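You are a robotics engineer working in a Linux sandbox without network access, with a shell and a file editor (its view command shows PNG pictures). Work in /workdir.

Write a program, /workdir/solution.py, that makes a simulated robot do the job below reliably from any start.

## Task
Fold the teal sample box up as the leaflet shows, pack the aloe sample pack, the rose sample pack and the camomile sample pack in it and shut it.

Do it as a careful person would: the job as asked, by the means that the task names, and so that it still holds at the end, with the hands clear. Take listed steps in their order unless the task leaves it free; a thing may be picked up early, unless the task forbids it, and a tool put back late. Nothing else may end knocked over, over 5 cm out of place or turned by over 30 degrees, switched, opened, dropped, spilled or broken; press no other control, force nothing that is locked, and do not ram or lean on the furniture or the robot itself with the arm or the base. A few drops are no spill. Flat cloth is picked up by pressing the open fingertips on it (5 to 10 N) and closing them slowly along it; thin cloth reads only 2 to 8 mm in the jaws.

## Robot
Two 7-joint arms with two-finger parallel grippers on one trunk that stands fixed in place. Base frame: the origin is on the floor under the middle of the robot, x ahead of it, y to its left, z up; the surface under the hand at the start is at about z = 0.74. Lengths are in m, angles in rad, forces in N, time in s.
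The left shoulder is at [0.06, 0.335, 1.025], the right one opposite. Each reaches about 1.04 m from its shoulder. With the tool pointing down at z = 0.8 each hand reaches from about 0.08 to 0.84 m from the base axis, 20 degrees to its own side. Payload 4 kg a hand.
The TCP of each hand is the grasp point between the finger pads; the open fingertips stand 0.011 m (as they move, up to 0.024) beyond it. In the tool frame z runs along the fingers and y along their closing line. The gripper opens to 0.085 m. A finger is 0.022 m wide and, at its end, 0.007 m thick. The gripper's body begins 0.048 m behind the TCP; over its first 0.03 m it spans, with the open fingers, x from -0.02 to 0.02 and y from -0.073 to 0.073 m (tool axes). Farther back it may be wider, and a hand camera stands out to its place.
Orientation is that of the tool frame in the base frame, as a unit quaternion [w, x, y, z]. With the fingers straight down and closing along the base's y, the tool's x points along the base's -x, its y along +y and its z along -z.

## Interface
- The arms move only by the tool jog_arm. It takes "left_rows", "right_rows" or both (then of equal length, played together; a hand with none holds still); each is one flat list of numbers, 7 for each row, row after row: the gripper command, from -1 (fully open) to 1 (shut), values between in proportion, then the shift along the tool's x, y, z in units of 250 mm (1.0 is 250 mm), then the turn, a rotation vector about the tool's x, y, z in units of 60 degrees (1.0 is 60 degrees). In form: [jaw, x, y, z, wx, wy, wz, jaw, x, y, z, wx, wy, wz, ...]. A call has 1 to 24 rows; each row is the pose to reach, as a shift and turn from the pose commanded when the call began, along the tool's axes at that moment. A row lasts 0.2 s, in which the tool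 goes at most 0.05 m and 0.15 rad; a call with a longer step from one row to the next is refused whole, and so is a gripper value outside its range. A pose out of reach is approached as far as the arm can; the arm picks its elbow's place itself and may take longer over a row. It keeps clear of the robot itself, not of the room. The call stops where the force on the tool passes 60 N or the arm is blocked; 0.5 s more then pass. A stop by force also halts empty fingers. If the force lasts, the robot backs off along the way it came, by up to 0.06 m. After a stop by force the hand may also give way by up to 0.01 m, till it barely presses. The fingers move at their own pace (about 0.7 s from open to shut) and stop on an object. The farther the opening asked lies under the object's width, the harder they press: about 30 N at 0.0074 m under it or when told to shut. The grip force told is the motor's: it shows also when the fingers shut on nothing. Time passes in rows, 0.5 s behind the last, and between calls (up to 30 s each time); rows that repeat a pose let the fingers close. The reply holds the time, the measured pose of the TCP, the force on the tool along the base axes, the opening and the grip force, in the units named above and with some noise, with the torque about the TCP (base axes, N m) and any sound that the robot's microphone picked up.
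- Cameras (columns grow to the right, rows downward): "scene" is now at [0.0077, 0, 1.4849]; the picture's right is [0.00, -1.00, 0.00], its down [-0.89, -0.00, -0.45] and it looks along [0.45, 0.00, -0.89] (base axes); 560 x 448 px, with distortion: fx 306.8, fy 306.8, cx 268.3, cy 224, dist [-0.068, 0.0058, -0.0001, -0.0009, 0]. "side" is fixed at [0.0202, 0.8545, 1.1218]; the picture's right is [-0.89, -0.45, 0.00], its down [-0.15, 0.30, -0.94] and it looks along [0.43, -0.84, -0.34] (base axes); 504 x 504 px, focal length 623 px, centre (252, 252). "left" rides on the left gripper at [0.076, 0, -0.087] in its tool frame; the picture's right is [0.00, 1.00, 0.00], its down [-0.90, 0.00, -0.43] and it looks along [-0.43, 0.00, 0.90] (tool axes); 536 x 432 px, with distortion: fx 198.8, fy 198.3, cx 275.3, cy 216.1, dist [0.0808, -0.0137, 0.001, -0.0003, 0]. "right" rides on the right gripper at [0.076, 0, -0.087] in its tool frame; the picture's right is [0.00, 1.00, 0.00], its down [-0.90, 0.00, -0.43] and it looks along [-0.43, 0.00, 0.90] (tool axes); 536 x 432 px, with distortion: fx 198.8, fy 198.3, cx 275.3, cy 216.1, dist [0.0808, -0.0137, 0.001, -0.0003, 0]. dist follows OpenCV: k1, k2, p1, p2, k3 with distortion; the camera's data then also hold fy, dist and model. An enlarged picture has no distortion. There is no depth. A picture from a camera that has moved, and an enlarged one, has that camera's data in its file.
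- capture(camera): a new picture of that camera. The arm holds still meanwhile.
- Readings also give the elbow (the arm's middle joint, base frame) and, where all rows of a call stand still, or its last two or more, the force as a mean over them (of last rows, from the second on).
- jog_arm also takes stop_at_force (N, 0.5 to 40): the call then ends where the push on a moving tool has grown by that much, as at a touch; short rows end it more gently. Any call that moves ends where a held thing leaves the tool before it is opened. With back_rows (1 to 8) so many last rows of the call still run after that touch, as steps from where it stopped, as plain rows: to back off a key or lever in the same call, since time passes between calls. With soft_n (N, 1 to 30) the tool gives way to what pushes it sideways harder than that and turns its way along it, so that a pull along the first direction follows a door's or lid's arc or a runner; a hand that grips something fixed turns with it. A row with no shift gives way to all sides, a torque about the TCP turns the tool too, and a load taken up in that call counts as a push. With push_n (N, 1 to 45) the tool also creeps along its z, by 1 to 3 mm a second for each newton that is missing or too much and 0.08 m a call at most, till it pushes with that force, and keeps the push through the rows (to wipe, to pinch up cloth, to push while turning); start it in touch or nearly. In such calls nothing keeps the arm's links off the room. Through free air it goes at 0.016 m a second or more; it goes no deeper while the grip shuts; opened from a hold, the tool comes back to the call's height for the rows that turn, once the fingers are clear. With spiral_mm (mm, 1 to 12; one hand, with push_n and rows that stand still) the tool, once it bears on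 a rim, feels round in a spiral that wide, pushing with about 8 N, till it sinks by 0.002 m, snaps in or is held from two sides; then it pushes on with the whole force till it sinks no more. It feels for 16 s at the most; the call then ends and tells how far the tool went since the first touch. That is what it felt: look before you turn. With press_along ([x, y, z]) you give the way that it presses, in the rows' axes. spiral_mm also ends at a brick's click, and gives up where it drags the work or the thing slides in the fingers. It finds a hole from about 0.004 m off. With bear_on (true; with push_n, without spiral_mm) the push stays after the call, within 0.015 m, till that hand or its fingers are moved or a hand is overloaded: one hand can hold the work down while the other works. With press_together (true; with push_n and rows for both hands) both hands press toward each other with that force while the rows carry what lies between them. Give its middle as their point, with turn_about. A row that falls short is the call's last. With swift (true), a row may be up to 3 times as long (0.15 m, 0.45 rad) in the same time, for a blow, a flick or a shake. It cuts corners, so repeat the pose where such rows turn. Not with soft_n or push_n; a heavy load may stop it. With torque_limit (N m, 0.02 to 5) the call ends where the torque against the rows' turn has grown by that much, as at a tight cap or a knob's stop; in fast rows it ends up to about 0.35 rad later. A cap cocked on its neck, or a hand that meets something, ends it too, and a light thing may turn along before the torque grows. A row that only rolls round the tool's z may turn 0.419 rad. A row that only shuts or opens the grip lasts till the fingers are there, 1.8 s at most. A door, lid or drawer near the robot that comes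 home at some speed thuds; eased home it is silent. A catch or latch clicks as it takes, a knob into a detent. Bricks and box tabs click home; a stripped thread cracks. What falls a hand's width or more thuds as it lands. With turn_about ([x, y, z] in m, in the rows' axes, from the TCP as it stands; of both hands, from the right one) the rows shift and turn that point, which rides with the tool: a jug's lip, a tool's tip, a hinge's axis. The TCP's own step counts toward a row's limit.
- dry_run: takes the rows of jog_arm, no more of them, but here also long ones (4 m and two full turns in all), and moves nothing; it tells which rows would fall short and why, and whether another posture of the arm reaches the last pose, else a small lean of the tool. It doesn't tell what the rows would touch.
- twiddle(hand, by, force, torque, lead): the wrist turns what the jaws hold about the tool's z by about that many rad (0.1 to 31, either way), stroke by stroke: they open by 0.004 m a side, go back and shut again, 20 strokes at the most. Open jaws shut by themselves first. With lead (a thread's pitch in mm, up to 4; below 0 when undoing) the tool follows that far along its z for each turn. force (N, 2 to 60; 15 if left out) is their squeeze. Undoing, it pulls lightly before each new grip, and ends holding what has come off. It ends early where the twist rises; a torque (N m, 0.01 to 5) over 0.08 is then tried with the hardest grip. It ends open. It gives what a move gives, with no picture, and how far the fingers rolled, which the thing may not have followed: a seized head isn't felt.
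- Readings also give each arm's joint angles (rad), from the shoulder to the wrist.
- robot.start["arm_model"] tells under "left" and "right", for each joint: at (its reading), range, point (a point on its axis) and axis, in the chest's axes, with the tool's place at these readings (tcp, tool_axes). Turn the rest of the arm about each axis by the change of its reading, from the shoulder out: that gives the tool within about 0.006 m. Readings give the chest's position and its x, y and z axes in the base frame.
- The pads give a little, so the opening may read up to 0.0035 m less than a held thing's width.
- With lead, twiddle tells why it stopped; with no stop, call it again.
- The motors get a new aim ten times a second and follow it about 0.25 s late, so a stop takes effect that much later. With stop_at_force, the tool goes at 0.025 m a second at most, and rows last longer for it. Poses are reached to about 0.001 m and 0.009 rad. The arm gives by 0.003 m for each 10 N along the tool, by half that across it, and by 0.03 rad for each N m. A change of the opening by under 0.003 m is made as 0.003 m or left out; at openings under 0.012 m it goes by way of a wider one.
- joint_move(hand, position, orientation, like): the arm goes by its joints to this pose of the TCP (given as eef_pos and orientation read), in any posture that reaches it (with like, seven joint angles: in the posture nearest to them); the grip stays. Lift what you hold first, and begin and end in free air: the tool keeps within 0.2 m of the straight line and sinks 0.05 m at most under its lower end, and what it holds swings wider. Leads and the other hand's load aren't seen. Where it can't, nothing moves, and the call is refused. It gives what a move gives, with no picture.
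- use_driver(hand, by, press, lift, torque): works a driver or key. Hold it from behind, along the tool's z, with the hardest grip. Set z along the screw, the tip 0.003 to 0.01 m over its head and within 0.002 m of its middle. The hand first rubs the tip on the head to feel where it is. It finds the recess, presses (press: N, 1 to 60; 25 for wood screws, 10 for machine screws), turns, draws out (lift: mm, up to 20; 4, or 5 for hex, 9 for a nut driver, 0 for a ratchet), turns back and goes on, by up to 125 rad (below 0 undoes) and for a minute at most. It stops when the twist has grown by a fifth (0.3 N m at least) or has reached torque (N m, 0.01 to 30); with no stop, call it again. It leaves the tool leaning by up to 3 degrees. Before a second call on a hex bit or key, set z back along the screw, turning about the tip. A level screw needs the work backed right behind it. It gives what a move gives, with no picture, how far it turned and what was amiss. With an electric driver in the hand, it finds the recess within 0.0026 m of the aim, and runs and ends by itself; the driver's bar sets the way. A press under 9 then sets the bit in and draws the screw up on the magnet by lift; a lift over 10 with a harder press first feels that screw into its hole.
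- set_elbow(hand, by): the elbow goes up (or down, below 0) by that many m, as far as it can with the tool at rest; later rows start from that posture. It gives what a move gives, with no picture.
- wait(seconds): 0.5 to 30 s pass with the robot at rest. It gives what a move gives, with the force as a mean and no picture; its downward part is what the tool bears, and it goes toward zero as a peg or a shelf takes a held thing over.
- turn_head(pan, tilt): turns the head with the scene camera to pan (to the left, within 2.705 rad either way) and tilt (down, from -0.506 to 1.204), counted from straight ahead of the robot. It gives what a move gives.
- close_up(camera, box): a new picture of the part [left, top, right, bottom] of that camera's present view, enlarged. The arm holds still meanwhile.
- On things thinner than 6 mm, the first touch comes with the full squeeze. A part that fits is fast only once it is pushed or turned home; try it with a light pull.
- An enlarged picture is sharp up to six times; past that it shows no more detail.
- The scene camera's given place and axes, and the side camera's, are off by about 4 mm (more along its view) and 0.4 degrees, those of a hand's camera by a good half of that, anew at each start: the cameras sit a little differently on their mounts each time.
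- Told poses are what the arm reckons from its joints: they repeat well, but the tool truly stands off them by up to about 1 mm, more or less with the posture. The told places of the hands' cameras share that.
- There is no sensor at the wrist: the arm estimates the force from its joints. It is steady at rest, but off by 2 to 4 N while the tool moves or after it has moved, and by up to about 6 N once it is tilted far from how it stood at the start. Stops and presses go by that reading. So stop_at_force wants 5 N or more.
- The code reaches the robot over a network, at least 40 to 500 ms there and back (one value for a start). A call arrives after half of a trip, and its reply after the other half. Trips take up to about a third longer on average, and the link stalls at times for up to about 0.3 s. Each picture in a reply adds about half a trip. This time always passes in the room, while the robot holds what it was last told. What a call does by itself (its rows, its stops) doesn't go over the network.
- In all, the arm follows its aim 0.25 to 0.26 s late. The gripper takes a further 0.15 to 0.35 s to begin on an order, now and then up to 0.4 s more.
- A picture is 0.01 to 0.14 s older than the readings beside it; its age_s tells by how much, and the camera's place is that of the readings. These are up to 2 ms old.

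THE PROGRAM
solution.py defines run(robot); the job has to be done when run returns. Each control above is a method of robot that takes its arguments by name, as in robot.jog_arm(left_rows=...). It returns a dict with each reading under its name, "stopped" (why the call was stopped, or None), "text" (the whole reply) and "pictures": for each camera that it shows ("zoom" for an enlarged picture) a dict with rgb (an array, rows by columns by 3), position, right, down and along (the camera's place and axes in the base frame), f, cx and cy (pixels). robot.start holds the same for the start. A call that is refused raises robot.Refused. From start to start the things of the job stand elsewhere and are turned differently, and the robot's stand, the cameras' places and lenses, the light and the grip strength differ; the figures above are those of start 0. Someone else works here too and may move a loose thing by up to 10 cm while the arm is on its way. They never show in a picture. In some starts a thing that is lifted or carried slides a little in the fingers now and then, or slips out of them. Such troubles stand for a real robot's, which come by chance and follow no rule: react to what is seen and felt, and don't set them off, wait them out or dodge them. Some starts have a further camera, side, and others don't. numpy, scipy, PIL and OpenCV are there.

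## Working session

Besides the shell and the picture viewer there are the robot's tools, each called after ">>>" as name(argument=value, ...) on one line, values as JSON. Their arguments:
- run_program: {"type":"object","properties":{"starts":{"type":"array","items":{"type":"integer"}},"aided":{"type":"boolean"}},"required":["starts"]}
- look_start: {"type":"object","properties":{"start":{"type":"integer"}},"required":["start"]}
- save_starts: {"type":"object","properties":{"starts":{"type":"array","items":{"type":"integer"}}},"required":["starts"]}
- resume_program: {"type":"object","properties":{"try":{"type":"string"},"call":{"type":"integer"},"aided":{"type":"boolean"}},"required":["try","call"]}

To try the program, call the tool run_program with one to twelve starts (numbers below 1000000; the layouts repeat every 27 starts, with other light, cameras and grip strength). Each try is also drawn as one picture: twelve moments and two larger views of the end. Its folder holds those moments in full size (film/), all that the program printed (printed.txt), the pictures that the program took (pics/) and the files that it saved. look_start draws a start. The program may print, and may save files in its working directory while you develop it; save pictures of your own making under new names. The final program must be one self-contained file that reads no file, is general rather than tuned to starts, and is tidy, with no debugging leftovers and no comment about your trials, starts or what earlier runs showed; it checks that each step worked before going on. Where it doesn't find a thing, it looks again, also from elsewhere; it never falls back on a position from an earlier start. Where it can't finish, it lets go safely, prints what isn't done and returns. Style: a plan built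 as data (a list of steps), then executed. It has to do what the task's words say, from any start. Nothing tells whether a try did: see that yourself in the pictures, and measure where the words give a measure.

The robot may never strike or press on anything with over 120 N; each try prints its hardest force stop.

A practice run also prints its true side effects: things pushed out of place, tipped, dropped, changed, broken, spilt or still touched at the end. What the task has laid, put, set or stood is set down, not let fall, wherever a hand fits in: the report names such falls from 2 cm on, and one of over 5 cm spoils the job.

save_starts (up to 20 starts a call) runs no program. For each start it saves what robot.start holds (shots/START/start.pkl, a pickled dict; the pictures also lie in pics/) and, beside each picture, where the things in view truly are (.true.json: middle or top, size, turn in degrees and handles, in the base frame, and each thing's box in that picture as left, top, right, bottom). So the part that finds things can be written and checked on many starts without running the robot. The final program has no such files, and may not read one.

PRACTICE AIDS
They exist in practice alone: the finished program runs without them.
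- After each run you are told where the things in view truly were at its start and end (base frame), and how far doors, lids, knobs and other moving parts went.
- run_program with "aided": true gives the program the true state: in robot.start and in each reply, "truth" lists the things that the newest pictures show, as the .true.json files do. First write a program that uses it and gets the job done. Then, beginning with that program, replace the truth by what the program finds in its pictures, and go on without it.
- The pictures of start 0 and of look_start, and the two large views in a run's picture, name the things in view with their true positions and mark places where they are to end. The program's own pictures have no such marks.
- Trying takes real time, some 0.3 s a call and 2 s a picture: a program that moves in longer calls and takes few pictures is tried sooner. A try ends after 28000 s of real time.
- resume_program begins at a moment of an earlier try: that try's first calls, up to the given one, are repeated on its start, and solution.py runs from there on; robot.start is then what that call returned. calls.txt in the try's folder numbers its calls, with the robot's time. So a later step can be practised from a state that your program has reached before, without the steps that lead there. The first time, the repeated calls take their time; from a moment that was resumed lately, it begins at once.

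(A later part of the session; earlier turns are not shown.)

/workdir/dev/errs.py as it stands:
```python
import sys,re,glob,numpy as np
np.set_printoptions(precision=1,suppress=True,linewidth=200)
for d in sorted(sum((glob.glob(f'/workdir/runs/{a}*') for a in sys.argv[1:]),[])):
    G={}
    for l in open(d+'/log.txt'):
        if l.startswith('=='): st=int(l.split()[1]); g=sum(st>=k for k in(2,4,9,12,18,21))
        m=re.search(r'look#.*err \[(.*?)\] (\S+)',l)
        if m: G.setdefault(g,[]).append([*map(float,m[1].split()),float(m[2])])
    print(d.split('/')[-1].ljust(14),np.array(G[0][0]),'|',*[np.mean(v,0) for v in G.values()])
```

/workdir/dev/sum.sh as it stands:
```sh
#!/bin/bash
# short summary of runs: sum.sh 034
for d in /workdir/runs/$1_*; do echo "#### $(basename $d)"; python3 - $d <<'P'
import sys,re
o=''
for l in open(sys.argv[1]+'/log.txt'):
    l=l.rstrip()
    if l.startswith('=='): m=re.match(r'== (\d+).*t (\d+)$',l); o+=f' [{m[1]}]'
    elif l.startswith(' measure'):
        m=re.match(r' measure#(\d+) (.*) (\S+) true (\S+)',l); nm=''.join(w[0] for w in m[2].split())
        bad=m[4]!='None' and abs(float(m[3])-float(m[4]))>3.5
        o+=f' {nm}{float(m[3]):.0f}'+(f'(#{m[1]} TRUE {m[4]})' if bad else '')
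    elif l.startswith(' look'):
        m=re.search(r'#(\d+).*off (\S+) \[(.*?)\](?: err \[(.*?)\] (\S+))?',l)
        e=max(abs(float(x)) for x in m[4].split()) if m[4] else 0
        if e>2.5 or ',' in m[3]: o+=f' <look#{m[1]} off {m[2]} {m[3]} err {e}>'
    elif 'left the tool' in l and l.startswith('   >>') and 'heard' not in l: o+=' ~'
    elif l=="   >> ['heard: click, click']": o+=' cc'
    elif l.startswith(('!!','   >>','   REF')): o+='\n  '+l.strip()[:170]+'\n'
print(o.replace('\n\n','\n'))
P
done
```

```bash
cd /workdir && dev/sum.sh 037; python3 dev/errs.py 037
```

```text
#### 037_start1009
 [0] [1] [2] ns76 nfe-20 ns76
  !! Not right yet: fold the near side up
 ns80 nfe-31 ns80 [3] fs57 ~ fs79 fbe-26 fs79 [4] nfe78 [5] ffe78 [6] fw48 [7] [8] cc [9] [10] nbe92 [11] fbe94 [12] bw37 [13] fw59 [14] nw57 [15] bw0 nw90 [16] bw0 fw93 [17] bw35 f47 [18] [19] [20] [21] bw36
  >> ['stopped in row 12 (left hand): the force on the tool passed its limit at 66 N (the readings are from after the stop); the commanded pose is now the measured one']
  !! Could not shut the lid: stopped in row 12 (left hand): the force on the tool passed its limit at 66 N (the readings are from after the stop); the commanded pose is now
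 bw38 l98
  !! done to 21

#### 037_start108
 [0] [1] [2] ns76 nfe-46(#40 TRUE -19.6) <look#43 off 0.2 0.66, 0.93, 0.66 err 1.3> ns76
  !! Not right yet: fold the near side up
 <look#50 off 1.8 0.67, 0.93, 0.83 err 1.2> ns85 nfe-31 ns84 [3] fs56 ~ fs80 fbe-28 fs80 [4] nfe78 [5] ffe77 [6] fw51 [7] [8] cc [9] [10] nbe94 [11] fbe94 [12] bw36 [13] fw56 [14] nw58 [15] bw2 nw88 [16] bw0 fw88 [17] bw36 f45 [18] [19] [20] [21] bw36 <look#261 off 3.9 0.88 err 2.6> l98
  !! done to 21

#### 037_start112
 [0] [1] [2] ns88 nfe-23 ns88 [3] fs58 ~ fs79 fbe-26 fs79 [4] nfe77 [5] ffe78 [6] fw50 [7] [8] cc [9] <look#115 off 0.8 0.99 err 2.6> [10] nbe92 [11] fbe96 [12] bw37 [13] fw65(#143 TRUE 58.9) [14] nw58 [15] ~ bw6 nw91 [16] bw0 fw94 [17] bw34 <look#172 off 0.8 0.99 err 3.2> f49 [18] <look#181 off 0.5 0.98 err 3.2> <look#187 off 0.2 0.98 err 3.1> [19] <look#195 off 0.0 0.98 err 3.1> <look#201 off 0.0 0.98 err 3.1> [20] <look#209 off 0.0 0.98 err 3.1> <look#213 off 0.0 0.98 err 3.1> [21] <look#216 off 0.5 0.98 err 3.3> bw38(#219 TRUE 34.3) <look#234 off 8.6 1.0 err 2.8> l98(#235 TRUE 93.9)
  !! done to 21

#### 037_start133
 [0] [1] [2] ns78 nfe-23 ns78 [3] fs58 ~ fs80 fbe-30 fs80 [4] nfe78 [5] ffe78 [6] fw50 [7] [8] cc [9] [10] nbe95 [11] fbe94 [12] bw36 [13] fw56 [14] nw58 [15] bw2 nw89 [16] bw-0 fw90 [17] bw36 f48 [18] [19] [20] [21] bw34
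  >> ['stopped in row 12 (left hand): the force on the tool passed its limit at 67 N (the readings are from after the stop); the commanded pose is now the measured one']
  !! Could not shut the lid: stopped in row 12 (left hand): the force on the tool passed its limit at 67 N (the readings are from after the stop); the commanded pose is now
 bw39 l94
  !! done to 21

#### 037_start2047
 [0] [1] [2] ns86 nfe-18 ns86 [3] fs58 ~ fs80 fbe-28 fs80 [4] nfe78 [5] ffe78 [6] fw48 [7] [8] cc [9] [10] nbe92 [11] fbe94 [12] bw36 [13] fw59 [14] nw58 [15] bw2 nw92 [16] bw0 fw92 [17] bw34 f49 [18] [19] [20] [21] bw35
  >> ['stopped in row 12 (left hand): the force on the tool passed its limit at 66 N (the readings are from after the stop); the commanded pose is now the measured one']
  !! Could not shut the lid: stopped in row 12 (left hand): the force on the tool passed its limit at 66 N (the readings are from after the stop); the commanded pose is now
 bw36 l98
  !! done to 21

#### 037_start30011
 [0] [1] [2] <look#45 off 0.8 0.58, 0.73, 0.58 err 0.2> ns73 nfe-34(#47 TRUE -15.6) <look#50 off 0.2 0.64, 0.76, 0.64 err 0.2> ns73
  !! Not right yet: fold the near side up
 <look#57 off 2.8 0.67, 0.77, 0.67 err 0.6> <look#61 off 0.4 0.65, 0.78, 0.64 err 0.9> <look#65 off 0.2 0.59, 0.77, 0.59 err 0.9> ns90 nfe-26 ns90 [3] fs54 ~ fs78 fbe-24 fs78 [4] nfe79 [5] ffe77 [6] fw50 [7] [8] cc [9] <look#145 off 2.4 0.73, 0.72, 0.73 err 1.3> [10] nbe92 [11] fbe94 [12] bw36 [13] fw63(#177 TRUE 59.0) [14] nw56 [15] bw0 nw90 [16] bw0 fw91 [17] bw34 f48 [18] [19] [20] [21] bw36
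  >> ['stopped in row 12 (left hand): the force on the tool passed its limit at 69 N (the readings are from after the stop); the commanded pose is now the measured one']
  !! Could not shut the lid: stopped in row 12 (left hand): the force on the tool passed its limit at 69 N (the readings are from after the stop); the commanded pose is now
 bw36 l95
  !! done to 21

037_start1009  [ 0.3  0.7 -0.2] | [0.2 0.1 0.3] [0.6 0.1 0.2] [0.6 0.2 0.2] [1.2 0.3 0. ] [ 1.1 -0.1  0.2] [ 0.9 -1.1  0.2] [1.5 0.7 0.1]
037_start108   [-0.1 -0.3 -0. ] | [-0.1 -0.5  0.2] [-0.2 -1.1  0.3] [-0.1 -0.7  0.6] [0.4 0.  0.1] [ 0.7 -0.8  0.2] [ 0.4 -1.7  0.8] [ 0.9 -0.9  0.4]
037_start112   [ 1.  -1.  -0.1] | [ 1.5 -0.9  0.1] [ 2.  -0.9  0.2] [ 2.  -0.8  0.4] [ 2.3 -0.3  0.2] [2.5 0.  0. ] [3.1 0.4 0. ] [ 3.  -0.4  0.1]
037_start133   [0.  0.8 0.2] | [-0.   0.2 -0.1] [-0.1  0.3  0. ] [0.2 0.5 0.4] [0.2 0.8 0.4] [1.  0.8 0.3] [0.9 0.8 0.1] [1.3 0.7 0.6]
037_start2047  [ 0.8 -0.3  0.2] | [ 0.5  0.1 -0.2] [0.6 0.4 0.1] [ 0.7  0.2 -0.3] [ 0.3  1.1 -0.1] [ 0.7  1.4 -0.5] [ 1.   1.2 -0.4] [1.4 1.1 0.1]
037_start30011 [ 0.5  0.3 -0.2] | [-0.3  0.4 -0.1] [-0.1  0.2 -0. ] [0.  0.3 0.3] [-0.7  0.6  0.1] [-0.   1.3  0.1] [0.3 1.5 0.1] [ 0.7  1.1 -0.2]
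```

```bash
cd /workdir && ls && wc -l src/*.py
```

```text
dev
pics
runs
shots
solution.py
src
start0
   59 src/a_head.py
  121 src/b_card.py
  199 src/c_see.py
   23 src/d_body.py
   89 src/e_pose.py
  152 src/f_cell.py
  118 src/g_hold.py
  276 src/h_fold.py
  118 src/i_lid.py
  219 src/j_pack.py
 1374 total
```

```bash
cd /workdir && cat src/j_pack.py
```

```text
# ---------------------------------------------------------------- packing

Berth = namedtuple("Berth", "azimuth landing place")
BERTHS = {"camomile": Berth(90, (25, 0), (58, 0)),
          "aloe": Berth(0, (-28, 0), (-28, -38)),
          "rose": Berth(0, (-28, 38), (-28, 38))}
PACK_OPEN, PACK_GRIP = 70, 44


def seek_pack(c, name):
    """Finds a pack with the head; failing that with the hand out of the way, then with the hand's camera."""
    middle = np.r_[c.packs[name].centre, 0] if name in c.packs else c.room_point((0, -250, 0))
    pack = find_pack(c.close_up(middle[None], 170), name, middle, 220)
    if not pack:
        c.go(right=[room_pose(c, 450, -420, 250, facing(90))])
        pack = find_pack(c.close_up(middle[None], 330), name, middle, 420)
    for y in (-300, -120):
        if not pack:
            c.go(right=[room_pose(c, c.card["x"], c.card["y"] + y, 250, facing(90, 0, -15))])
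            pack = find_pack(c.capture("right"), name, middle, 420)
    if not pack:
        raise Failed(f"the {name} pack is not to be found")
    c.packs[name] = pack
    return pack


def pack_grip(c, pack):
    """The pose that takes a pack across its middle, and the same grip on a pack lying along X at the origin."""
    x, y, _ = c.box_point((*pack.centre, 0))
    azimuth, height = (pack.heading + 40) % 180 - 40 - c.card["yaw"], 7 if max(abs(x), abs(y)) < 100 else 4
    turn = in_reach(c, "right", facing(azimuth), np.array([x, y, 0]), (265, 700))
    return (tips(turn, (x, y, height), 50).opened(PACK_OPEN),
            tips(rz(-azimuth) @ turn, (0, 0, 4), 50).opened(PACK_GRIP))


def pick_pack(c, name):
    """Takes a pack softly across its middle, after a last look from right above it."""
    pack = seek_pack(c, name)
    for _ in range(4):
        c.go(right=[pack_grip(c, pack)[0].shifted(z=z) for z in (80, 55)])
        expected, pack = pack, find_pack(c.capture("right"), name, pack.centre, 200)
        if pack and np.linalg.norm(pack.centre - expected.centre) < 12:
            break
        c.go(right=[c.aim("right").shifted(0, -110, 70)])
        pack = seek_pack(c, name)
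    c.packs[name] = pack
    grip, hold = pack_grip(c, pack)
    c.go(step=12, wary=True, right=[grip.shifted(z=30), grip])
    c.go(right=[grip.opened(jaw) for jaw in (56, 48, PACK_GRIP, PACK_GRIP)])
    c.holds["right"] = "pack"
    c.go(step=10, right=[grip.opened(PACK_GRIP).shifted(z=30)])
    check_pack_held(c, name)
    return hold


def check_pack_held(c, name):
    if c.readings["right_grip_force"] < 1.0:
        c.holds["right"] = None
        raise Failed(f"the {name} pack is not in the fingers")


def stow_pack(c, attempt, name):
    """Sets a pack down where the hand has room in the box, then slides it to its place."""
    berth = BERTHS[name]
    if c.holds["right"]:
        release(c, "right")
    down = pick_pack(c, name).turned(rz(berth.azimuth)).shifted(*berth.landing, 2 * HALF)
    c.look()
    turn = facing(berth.azimuth)
    c.go(step=35, right=[c.aim("right").shifted(z=42), down.shifted(z=69)])
    check_pack_held(c, name)
    c.go(step=12, right=[down, down.opened(60), down.opened(60), down.opened(60).shifted(z=65)])
    c.holds["right"] = None
    if berth.place != berth.landing:
        way = unit(np.subtract(berth.place, berth.landing))
        start, end = tips(turn, (*(berth.landing - 52 * way), 8)), tips(turn, (*(berth.place - 37 * way), 8))
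        c.go(right=[start.shifted(z=64)] * 2 + [start.shifted(z=15)])
        c.go(step=9, right=[start, end, end.shifted(*(-5 * way)), end.shifted(*(-5 * way), 20)])
    c.go(right=[c.aim("right").shifted(z=60), tips(facing(berth.azimuth), (0, -220, 130), 60)])


def pack_stowed(c, name):
    c.look()
    middle = c.room_point((0, 0, 0))
    pack = find_pack(c.close_up(middle[None], 150), name, middle, 170)
    if not pack:
        return False
    c.packs[name] = pack
    outline = (pack.outline - middle[:2]) @ rz(c.card["yaw"])[:2, :2]
    return (abs(outline) < (96, 78)).all()


# ---------------------------------------------------------------- shutting

def on_lid(opening, distance, flap=0.0, beyond=0.0):
    """A point on the outside of the lid at this opening, or beyond its end on the flap."""
    slope = opening - flap
    return np.array([0, BACK_Y - distance * cos(opening) - beyond * cos(slope) + HALF * sin(slope),
                     HALF + WALL + distance * sin(opening) + beyond * sin(slope) + HALF * cos(slope)])


def spanning(front, rear):
    """The pose with one fingertip on each of two points."""
    _, y, z = np.subtract(rear, front)
    return finger(facing(0, 0, heading(y, -z)), front, np.hypot(y, z), 1)


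def lower_lid(c):
    """The left hand pushes the lid up and over, and ends with one finger on it and one behind the back wall."""
    take_hold(c, "right", "near wall's front end", 30)
    c.measure("back wall", 10, 95)
    _, y, z = c.box_point(corners(c.card, ["flap"])[0])
    z, turn = min(z, 135), facing(0, 0, 68)
    c.go(left=[tips(turn, (0, y + 70, z + 70)), tips(turn, (0, y + 45, z))])
    c.go(step=12, left=[tips(turn, (0, max(y - 40, 120), z + 5))]
         + [poke(facing(0, 0, lean), on_lid(a, 62), (0, -sin(a), -cos(a))) for a, lean in ramp(12, (90, 40), (72, 55))])
    c.go(left=[finger(facing(0, 0, 54), on_lid(40, 62), gap, 1) for gap in ramp(14, (5, 83))])
    free = c.aim("right").opened(25)
    c.go(right=[free, free, free.shifted(0, -50, 45), free.shifted(0, -110, 70)])
    c.holds["right"] = None
    c.go(left=[spanning(on_lid(a, 62), (0, 88.1, 22)) for a in ramp(5, (38, 24))])
    c.expect({"back wall": 90, "lid": 63, "near back ear": 90, "far back ear": 90})


def shut_lid(c, attempt):
    def tucking(opening, flap, beyond):
        return spanning(on_lid(opening, LID, flap, beyond), on_lid(opening, 126) + (0, 0, 2))

    lower_lid(c)
    ready = tucking(26, 40, 33)
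    c.go(right=[ready.shifted(0, -50, 40), ready.shifted(z=20), ready])
    c.go(right=[tucking(*v) for v in ramp(16, (24, 20), (45, 122), (33, 26)) + ramp(8, (20, 11.5), (122, 112), (26, 24))])
    c.go(right=[finger(facing(0, 0, lean), on_lid(a, 126), 42, -1) for a, lean in ramp(8, (11.5, 3), (-27, 0))],
         left=[spanning(on_lid(a, 62), (0, 88.1, 22)) for a in ramp(8, (20, 4))])
    above = tips(facing(0, 0, -10), on_lid(0, 140) + (0, 0, 40))
    c.go(right=[c.aim("right").shifted(z=35), above, above])
    c.go(step=5, right=[above.shifted(z=-44)] * 3 + [above])
    c.go(step=20, left=[c.aim("left").shifted(0, 30, 30)])
    c.go(left=[tips(facing(0, 0, 25), (0, 230, 150), 60)], right=[tips(facing(0, 0, -15), (0, -220, 150), 60)])
    c.expect({"back wall": 89, "lid": 91, "flap": 88})


def lid_shut(c):
    c.robot.wait(seconds=2)
    c.look()
    return c.measure("lid", 30, 96) > 85


# ---------------------------------------------------------------- the plan

Step = namedtuple("Step", "title act check details", defaults=[()])
ATTEMPTS = 4

PLAN = [
    Step("find the blank and the bench's edge", survey, surveyed),
    Step("slide the blank to the bench's edge", slide_to_edge, at_edge),
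    Step("fold the near side up", raise_near_side, partial(side_stands, side="near")),
    Step("fold the far side up", raise_far_side, partial(side_stands, side="far")),
    *[Step(f"fold the {side} front ear in", fold_ear, ear_stays, (side, "front")) for side in SIDES],
    Step("fold the front wall up", stand_front_wall, front_wall_raised),
    Step("roll the inner wall over the ears", tuck_inner_wall, inner_wall_tucked),
    Step("click the tabs home", seat_tabs, tabs_seated),
    Step("make room for the lid", make_room, front_wall_held),
    *[Step(f"fold the {side} back ear in", fold_ear, ear_stays, (side, "back")) for side in SIDES],
    Step("fold the back wall up", raise_back_wall, back_wall_raised),
    *[Step(f"turn the {side} wing up", twist_wing, wing_raised, (side,)) for side in ("far", "near")],
    *[Step(f"crease the {side} wing", crease_wing, wing_stands, (side,)) for side in SIDES],
    Step("fold the lid's flap", fold_flap, flap_folded),
    *[Step(f"pack the {name} sample pack", stow_pack, pack_stowed, (name,)) for name in BERTHS],
    Step("shut the lid", shut_lid, lid_shut),
]


def let_go(c):
    """Sets down what is held, opens the fingers and draws both hands clear of the box."""
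    def open_and_rise(hand):
        pose = c.aim(hand)
        if c.holds[hand] == "pack":
            pose = pose.shifted(z=30 - pose.tcp[2])
            c.go(step=12, **{hand: [pose]})
        c.holds[hand] = None
        free = pose.opened(min(85, c.gap(hand) + 18) if c.gap(hand) > 1.2 else 0)
        back = free.backed(70)
        c.go(step=25, **{hand: [free, free, back, back.shifted(z=max(0, 200 - back.tcp[2]))]})

    def stand_by(hand):
        c.travel(hand, room_pose(c, 430, 450, 270, facing(0)) if hand == "left" else room_pose(c, 430, -150, 270, facing(90)))

    for move in (open_and_rise, stand_by):
        for hand in HANDS:
            try:
                move(hand)
            except (Failed, c.robot.Refused) as trouble:
                print(f"The {hand} hand could not draw right back: {trouble}")


def carry_out(c, step):
    """Does a step till its check passes; tells whether it did."""
    for attempt in range(ATTEMPTS):
        try:
            step.act(c, attempt, *step.details)
            if step.check(c, *step.details):
                return True
            print(f"Not right yet: {step.title}")
        except (Failed, c.robot.Refused) as trouble:
            print(f"Could not {step.title}: {trouble}")
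            let_go(c)
    return False


def run(robot):
    cell = Cell(robot)
    for index, step in enumerate(PLAN):
        if not carry_out(cell, step):
            let_go(cell)
            print("Not done: " + "; ".join(later.title for later in PLAN[index:]))
            return
    print("The box is folded, packed and shut.")
```

```bash
cd /workdir && cat src/f_cell.py src/e_pose.py
```

```text
# ---------------------------------------------------------------- the robot and what it knows

class Cell:
    """The robot, the poses last asked of its hands, and the state of the card as last seen."""

    def __init__(self, robot):
        self.robot, self.readings = robot, dict(robot.start)
        self.models = {hand: ArmModel(robot.start, hand) for hand in HANDS}
        self.aims = {hand: Pose(*tool_pose(self.readings, hand), 85) for hand in HANDS}
        self.mounts = {camera: np.zeros(6) for camera in MOUNT_DOUBT}
        self.overview = self.view("scene", robot.start["pictures"]["scene"])
        self.card = dict.fromkeys([*PANELS, *PLACE], 0.0)
        self.springy = set()
        self.holds = dict.fromkeys(HANDS)
        self.bench_edge = None
        self.packs = {}
        self.clicks = 0

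    def to_room(self, pose):
        return pose.turned(rz(self.card["yaw"])).shifted(self.card["x"], self.card["y"])

    def to_box(self, pose):
        return pose.shifted(-self.card["x"], -self.card["y"]).turned(rz(-self.card["yaw"]))

    def room_point(self, point):
        return rz(self.card["yaw"]) @ np.array(point, float) + (self.card["x"], self.card["y"], 0)

    def box_point(self, point):
        return (np.array(point, float) - (self.card["x"], self.card["y"], 0)) @ rz(self.card["yaw"])

    def aim(self, hand):
        return self.to_box(self.aims[hand])

    def gap(self, hand):
        return self.readings[hand + "_finger_gap"] * 1000

    def force(self, hand):
        return rz(-self.card["yaw"]) @ np.array(self.readings[hand + "_ft_force"])

    def note(self, reply, hands):
        """Takes in a move's reply; gives why the move ended early or fell well short, or None."""
        self.readings.update(reply)
        self.clicks += sum(line.count("click") for line in reply["text"].splitlines() if line.startswith("heard"))
        short = max(map(float, re.findall(r"short by ([\d.]+) m", reply["text"])), default=0) * 1000
        for hand in hands:
            if reply["stopped"] or f"{hand} hand out of reach" in reply["text"]:
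                self.aims[hand] = Pose(*tool_pose(reply, hand), self.aims[hand].jaw)
        return reply["stopped"] or (f"a pose is {short:.0f} mm out of reach" if short > 6 else None)

    def rows(self, ways, step):
        """Cuts the hands' ways (poses in the box frame, played together) into rows that the arms can follow."""
        rows, here = [], {hand: self.aims[hand] for hand in ways}
        for index in range(max(map(len, ways.values()))):
            there = {hand: self.to_room(way[min(index, len(way) - 1)]) for hand, way in ways.items()}
            legs = {hand: (there[hand].tcp - here[hand].tcp,
                           Rotation.from_matrix(here[hand].turn.T @ there[hand].turn).as_rotvec(degrees=True))
                    for hand in ways}
            count = 1 + int(max(max(np.linalg.norm(d) / step, np.linalg.norm(w) / 8) for d, w in legs.values()))
            rows += [{hand: Pose(here[hand].tcp + d * k / count, here[hand].turn @ spin(w, k / count), there[hand].jaw)
                      for hand, (d, w) in legs.items()} for k in range(1, count + 1)]
            here = there
        return rows

    def row_numbers(self, hand, pose):
        start = self.aims[hand]
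        turn = Rotation.from_matrix(start.turn.T @ pose.turn).as_rotvec(degrees=True)
        return np.r_[np.clip(1 - pose.jaw / 42.5, -1, 1), (pose.tcp - start.tcp) @ start.turn / 250, turn / 60]

    def go(self, step=45, wary=False, **ways):
        """Moves one hand or both through poses in the box frame, by at most step a row; if wary, a touch ends it."""
        rows, resumed, guard = self.rows(ways, step), 0, {"stop_at_force": 10} if wary else {}
        while rows:
            batch = rows[:24]
            reply = self.robot.jog_arm(**guard, **{hand + "_rows": np.concatenate(
                [self.row_numbers(hand, row[hand]) for row in batch]).tolist() for hand in ways})
            self.aims.update(batch[-1])
            reason = self.note(reply, ways)
            if not reason:
                rows = rows[24:]
            elif "left the tool" in reason and resumed < 6:
                rest = rows[int((re.findall(r"row (\d+)", reason) or [1])[0]) - 1:]
                rows = self.rows({hand: [self.to_box(row[hand]) for row in rest] for hand in ways}, step)
                resumed += 1
            else:
                raise Failed(reason)

    def travel(self, hand, pose):
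        """Goes through free air to a pose in the box frame, into a good posture."""
        pose = self.to_room(pose)
        x, y, z, w = Rotation.from_matrix(pose.turn).as_quat().tolist()
        reply = self.robot.joint_move(hand=hand, position=((pose.tcp + BENCH) / 1000).tolist(),
                                      orientation=[w, x, y, z], like=self.models[hand].posture(pose).tolist())
        self.aims[hand] = pose.opened(self.aims[hand].jaw)
        reason = self.note(reply, [hand])
        if reason:
            raise Failed(reason)

    def view(self, camera, picture):
        return View(camera, picture, self.mounts, robot_body(self.readings, camera))

    def capture(self, camera):
        view = self.view(camera, self.robot.capture(camera=camera)["pictures"][camera])
        if camera == "scene":
            self.overview = view
        return view

    def close_up(self, points, margin):
        """An enlarged picture from the head of these points in the room, with a margin round them."""
        pixels, size = self.overview.project(points), self.overview.size
        extent = np.ptp(pixels, axis=0) + 2 * margin / self.overview.grain(points).mean()
        extent = size * np.clip((extent / size).max(), 1 / 6, 1)
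        corner = np.clip((pixels.min(0) + pixels.max(0) - extent) / 2, 0, size - extent)
        reply = self.robot.close_up(camera="scene", box=np.r_[corner, corner + extent].astype(int).tolist())
        return self.view("scene", reply["pictures"]["zoom"])

    def expect(self, folds, locked=False):
        """Notes fold angles that a move should have made; those that nothing locks are refined at each look."""
        self.card.update(folds)
        self.springy = self.springy - set(folds) if locked else self.springy | set(folds)

    def look(self):
        """Finds the box anew, first where it should be, then all round; gives how far off it was."""
        doubts = {**dict.fromkeys(PLACE, 30), **dict.fromkeys(sorted(self.springy), 5)}
        card, share = fit_card([self.close_up(corners(self.card), 25)], self.card, doubts)
        if share < 0.75:
            view = self.close_up(corners(self.card), 120)
            other, _ = fit_card([view], search_card(view, self.card, 160, range(-30, 31, 2)), doubts)
            other, other_share = fit_card([self.close_up(corners(other), 25)], other, doubts)
            if other_share > share:
                card, share = other, other_share
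        if share < 0.45:
            raise Failed("the box is not to be seen as it should be")
        offset = np.linalg.norm(corners(card, ["floor"]) - corners(self.card, ["floor"]), axis=1).max()
        self.card = card
        return offset

    def measure(self, name, low, high):
        """Measures one fold's angle, which lies between low and high, by the panels that are firm with it."""
        space = swept(self.card, name, low, high, {name, *set(carried_by(name)) - self.springy})
        self.expect({name: measure_fold(self.close_up(space, 20), self.card, name, low, high, space)})
        return self.card[name]

    def approach(self, **ways):
        """Goes to poses clear of the box and looks; follows the box if it has been moved meanwhile."""
        self.go(**ways)
        for _ in range(4):
            if self.look() < 6:
                return
            self.go(**{hand: way[-1:] for hand, way in ways.items()})
        raise Failed("the box does not stay where it is")


# ---------------------------------------------------------------- hand poses

class Pose(namedtuple("Pose", "tcp turn jaw")):
    """A hand's grasp point, its orientation and the opening asked of it."""

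    def shifted(self, x=0.0, y=0.0, z=0.0):
        return Pose(self.tcp + (x, y, z), self.turn, self.jaw)

    def turned(self, turn, pivot=(0, 0, 0)):
        return Pose(turn @ (self.tcp - pivot) + pivot, turn @ self.turn, self.jaw)

    def backed(self, distance):
        return self.shifted(*(-distance * self.turn[:, 2]))

    def opened(self, jaw):
        return Pose(self.tcp, self.turn, jaw)


def facing(azimuth, lean_x=0.0, lean_y=0.0):
    """Fingers down with the camera towards azimuth, then the wrist leant towards X and towards Y."""
    return rx(-lean_y) @ ry(lean_x) @ rz(azimuth) @ np.diag([1.0, -1.0, -1.0])


def tips(turn, point, gap=0.0, spot=(0, 0, 0)):
    """The pose that puts a spot, given from midway between the fingertips in tool axes, on the point."""
    length = 23.8 + np.sqrt(57.5 ** 2 - (gap / 2 - 5.7) ** 2) - np.sqrt(57.5 ** 2 - 5.7 ** 2)
    return Pose(np.array(point, float) - turn @ (np.array(spot, float) + (0, 0, length)), turn, gap)


def finger(turn, point, gap, which):
    """The pose that puts the inner edge of one fingertip (which: its side along the tool's y) on the point."""
    return tips(turn, point, gap, (0, which * gap / 2, 0))


def pinch(turn, point, thickness=3.0):
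    return tips(turn, point, thickness).opened(0)


def poke(turn, point, push):
    """The pose in which the shut fingers just touch a face at the point, pushing along its normal."""
    corners = np.array([(x, s * y, z) for x in (-11, 11) for s in (-1, 1) for y, z in ((7, 0), (13.5, -6))])
    push = np.array(push, float)
    return tips(turn, np.array(point, float) - push * (corners @ turn.T @ push).max())


def ramp(count, *spans):
    """count even steps through each of the spans together."""
    columns = [np.linspace(a, b, count) for a, b in spans]
    return list(zip(*columns)) if len(spans) > 1 else list(columns[0])


class ArmModel:
    """An arm's kinematics, to ask for postures with the elbow up and a little outward."""

    def __init__(self, start, hand):
        model = start["arm_model"][hand]
        self.zero, self.axes = np.array(model["at"]), unit(np.array(model["axis"]))
        self.points, self.tcp = np.array(model["point"]) * 1000, np.array(model["tcp"]) * 1000
        self.tool = np.array(model["tool_axes"]).T
        self.chest = in_room(start["chest position"])
        self.outward = 1 if hand == "left" else -1

    def forward(self, joints):
        turn, shift, points, axes = np.eye(3), self.chest, [], []
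        for point, axis, angle in zip(self.points, self.axes, np.degrees(joints - self.zero)):
            points.append(turn @ point + shift)
            axes.append(turn @ axis)
            turn = turn @ spin(axis, angle)
            shift = points[-1] - turn @ point
        return turn @ self.tcp + shift, turn @ self.tool, np.array(points), np.array(axes)

    def posture(self, pose, swivel=25):
        joints = np.array([0.2, 0.8, -0.6, 1.5, 0.5, 1.0, 0.0])
        for _ in range(80):
            tcp, turn, points, axes = self.forward(joints)
            reach = unit(pose.tcp - pose.turn[:, 2] * np.linalg.norm(tcp - points[5]) - points[1])
            level = unit(np.cross((0, 0, 1), reach))
            normal = level * self.outward * cos(swivel) - np.cross(reach, level) * sin(swivel)
            error = np.r_[pose.tcp - tcp, 300 * Rotation.from_matrix(pose.turn @ turn.T).as_rotvec(),
                          (points[1] - points[3]) @ normal]
            if abs(error).max() < 0.3:
                break
            slopes = np.vstack([np.cross(axes, tcp - points).T, 300 * axes.T,
                                np.r_[np.cross(axes[:3], points[3] - points[:3]) @ normal, np.zeros(4)]])
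            change = np.linalg.solve(slopes.T @ slopes + 200 * np.eye(7), slopes.T @ error)
            joints += change / max(1, abs(change).max() / 0.3)
        return (joints + np.pi) % (2 * np.pi) - np.pi
```

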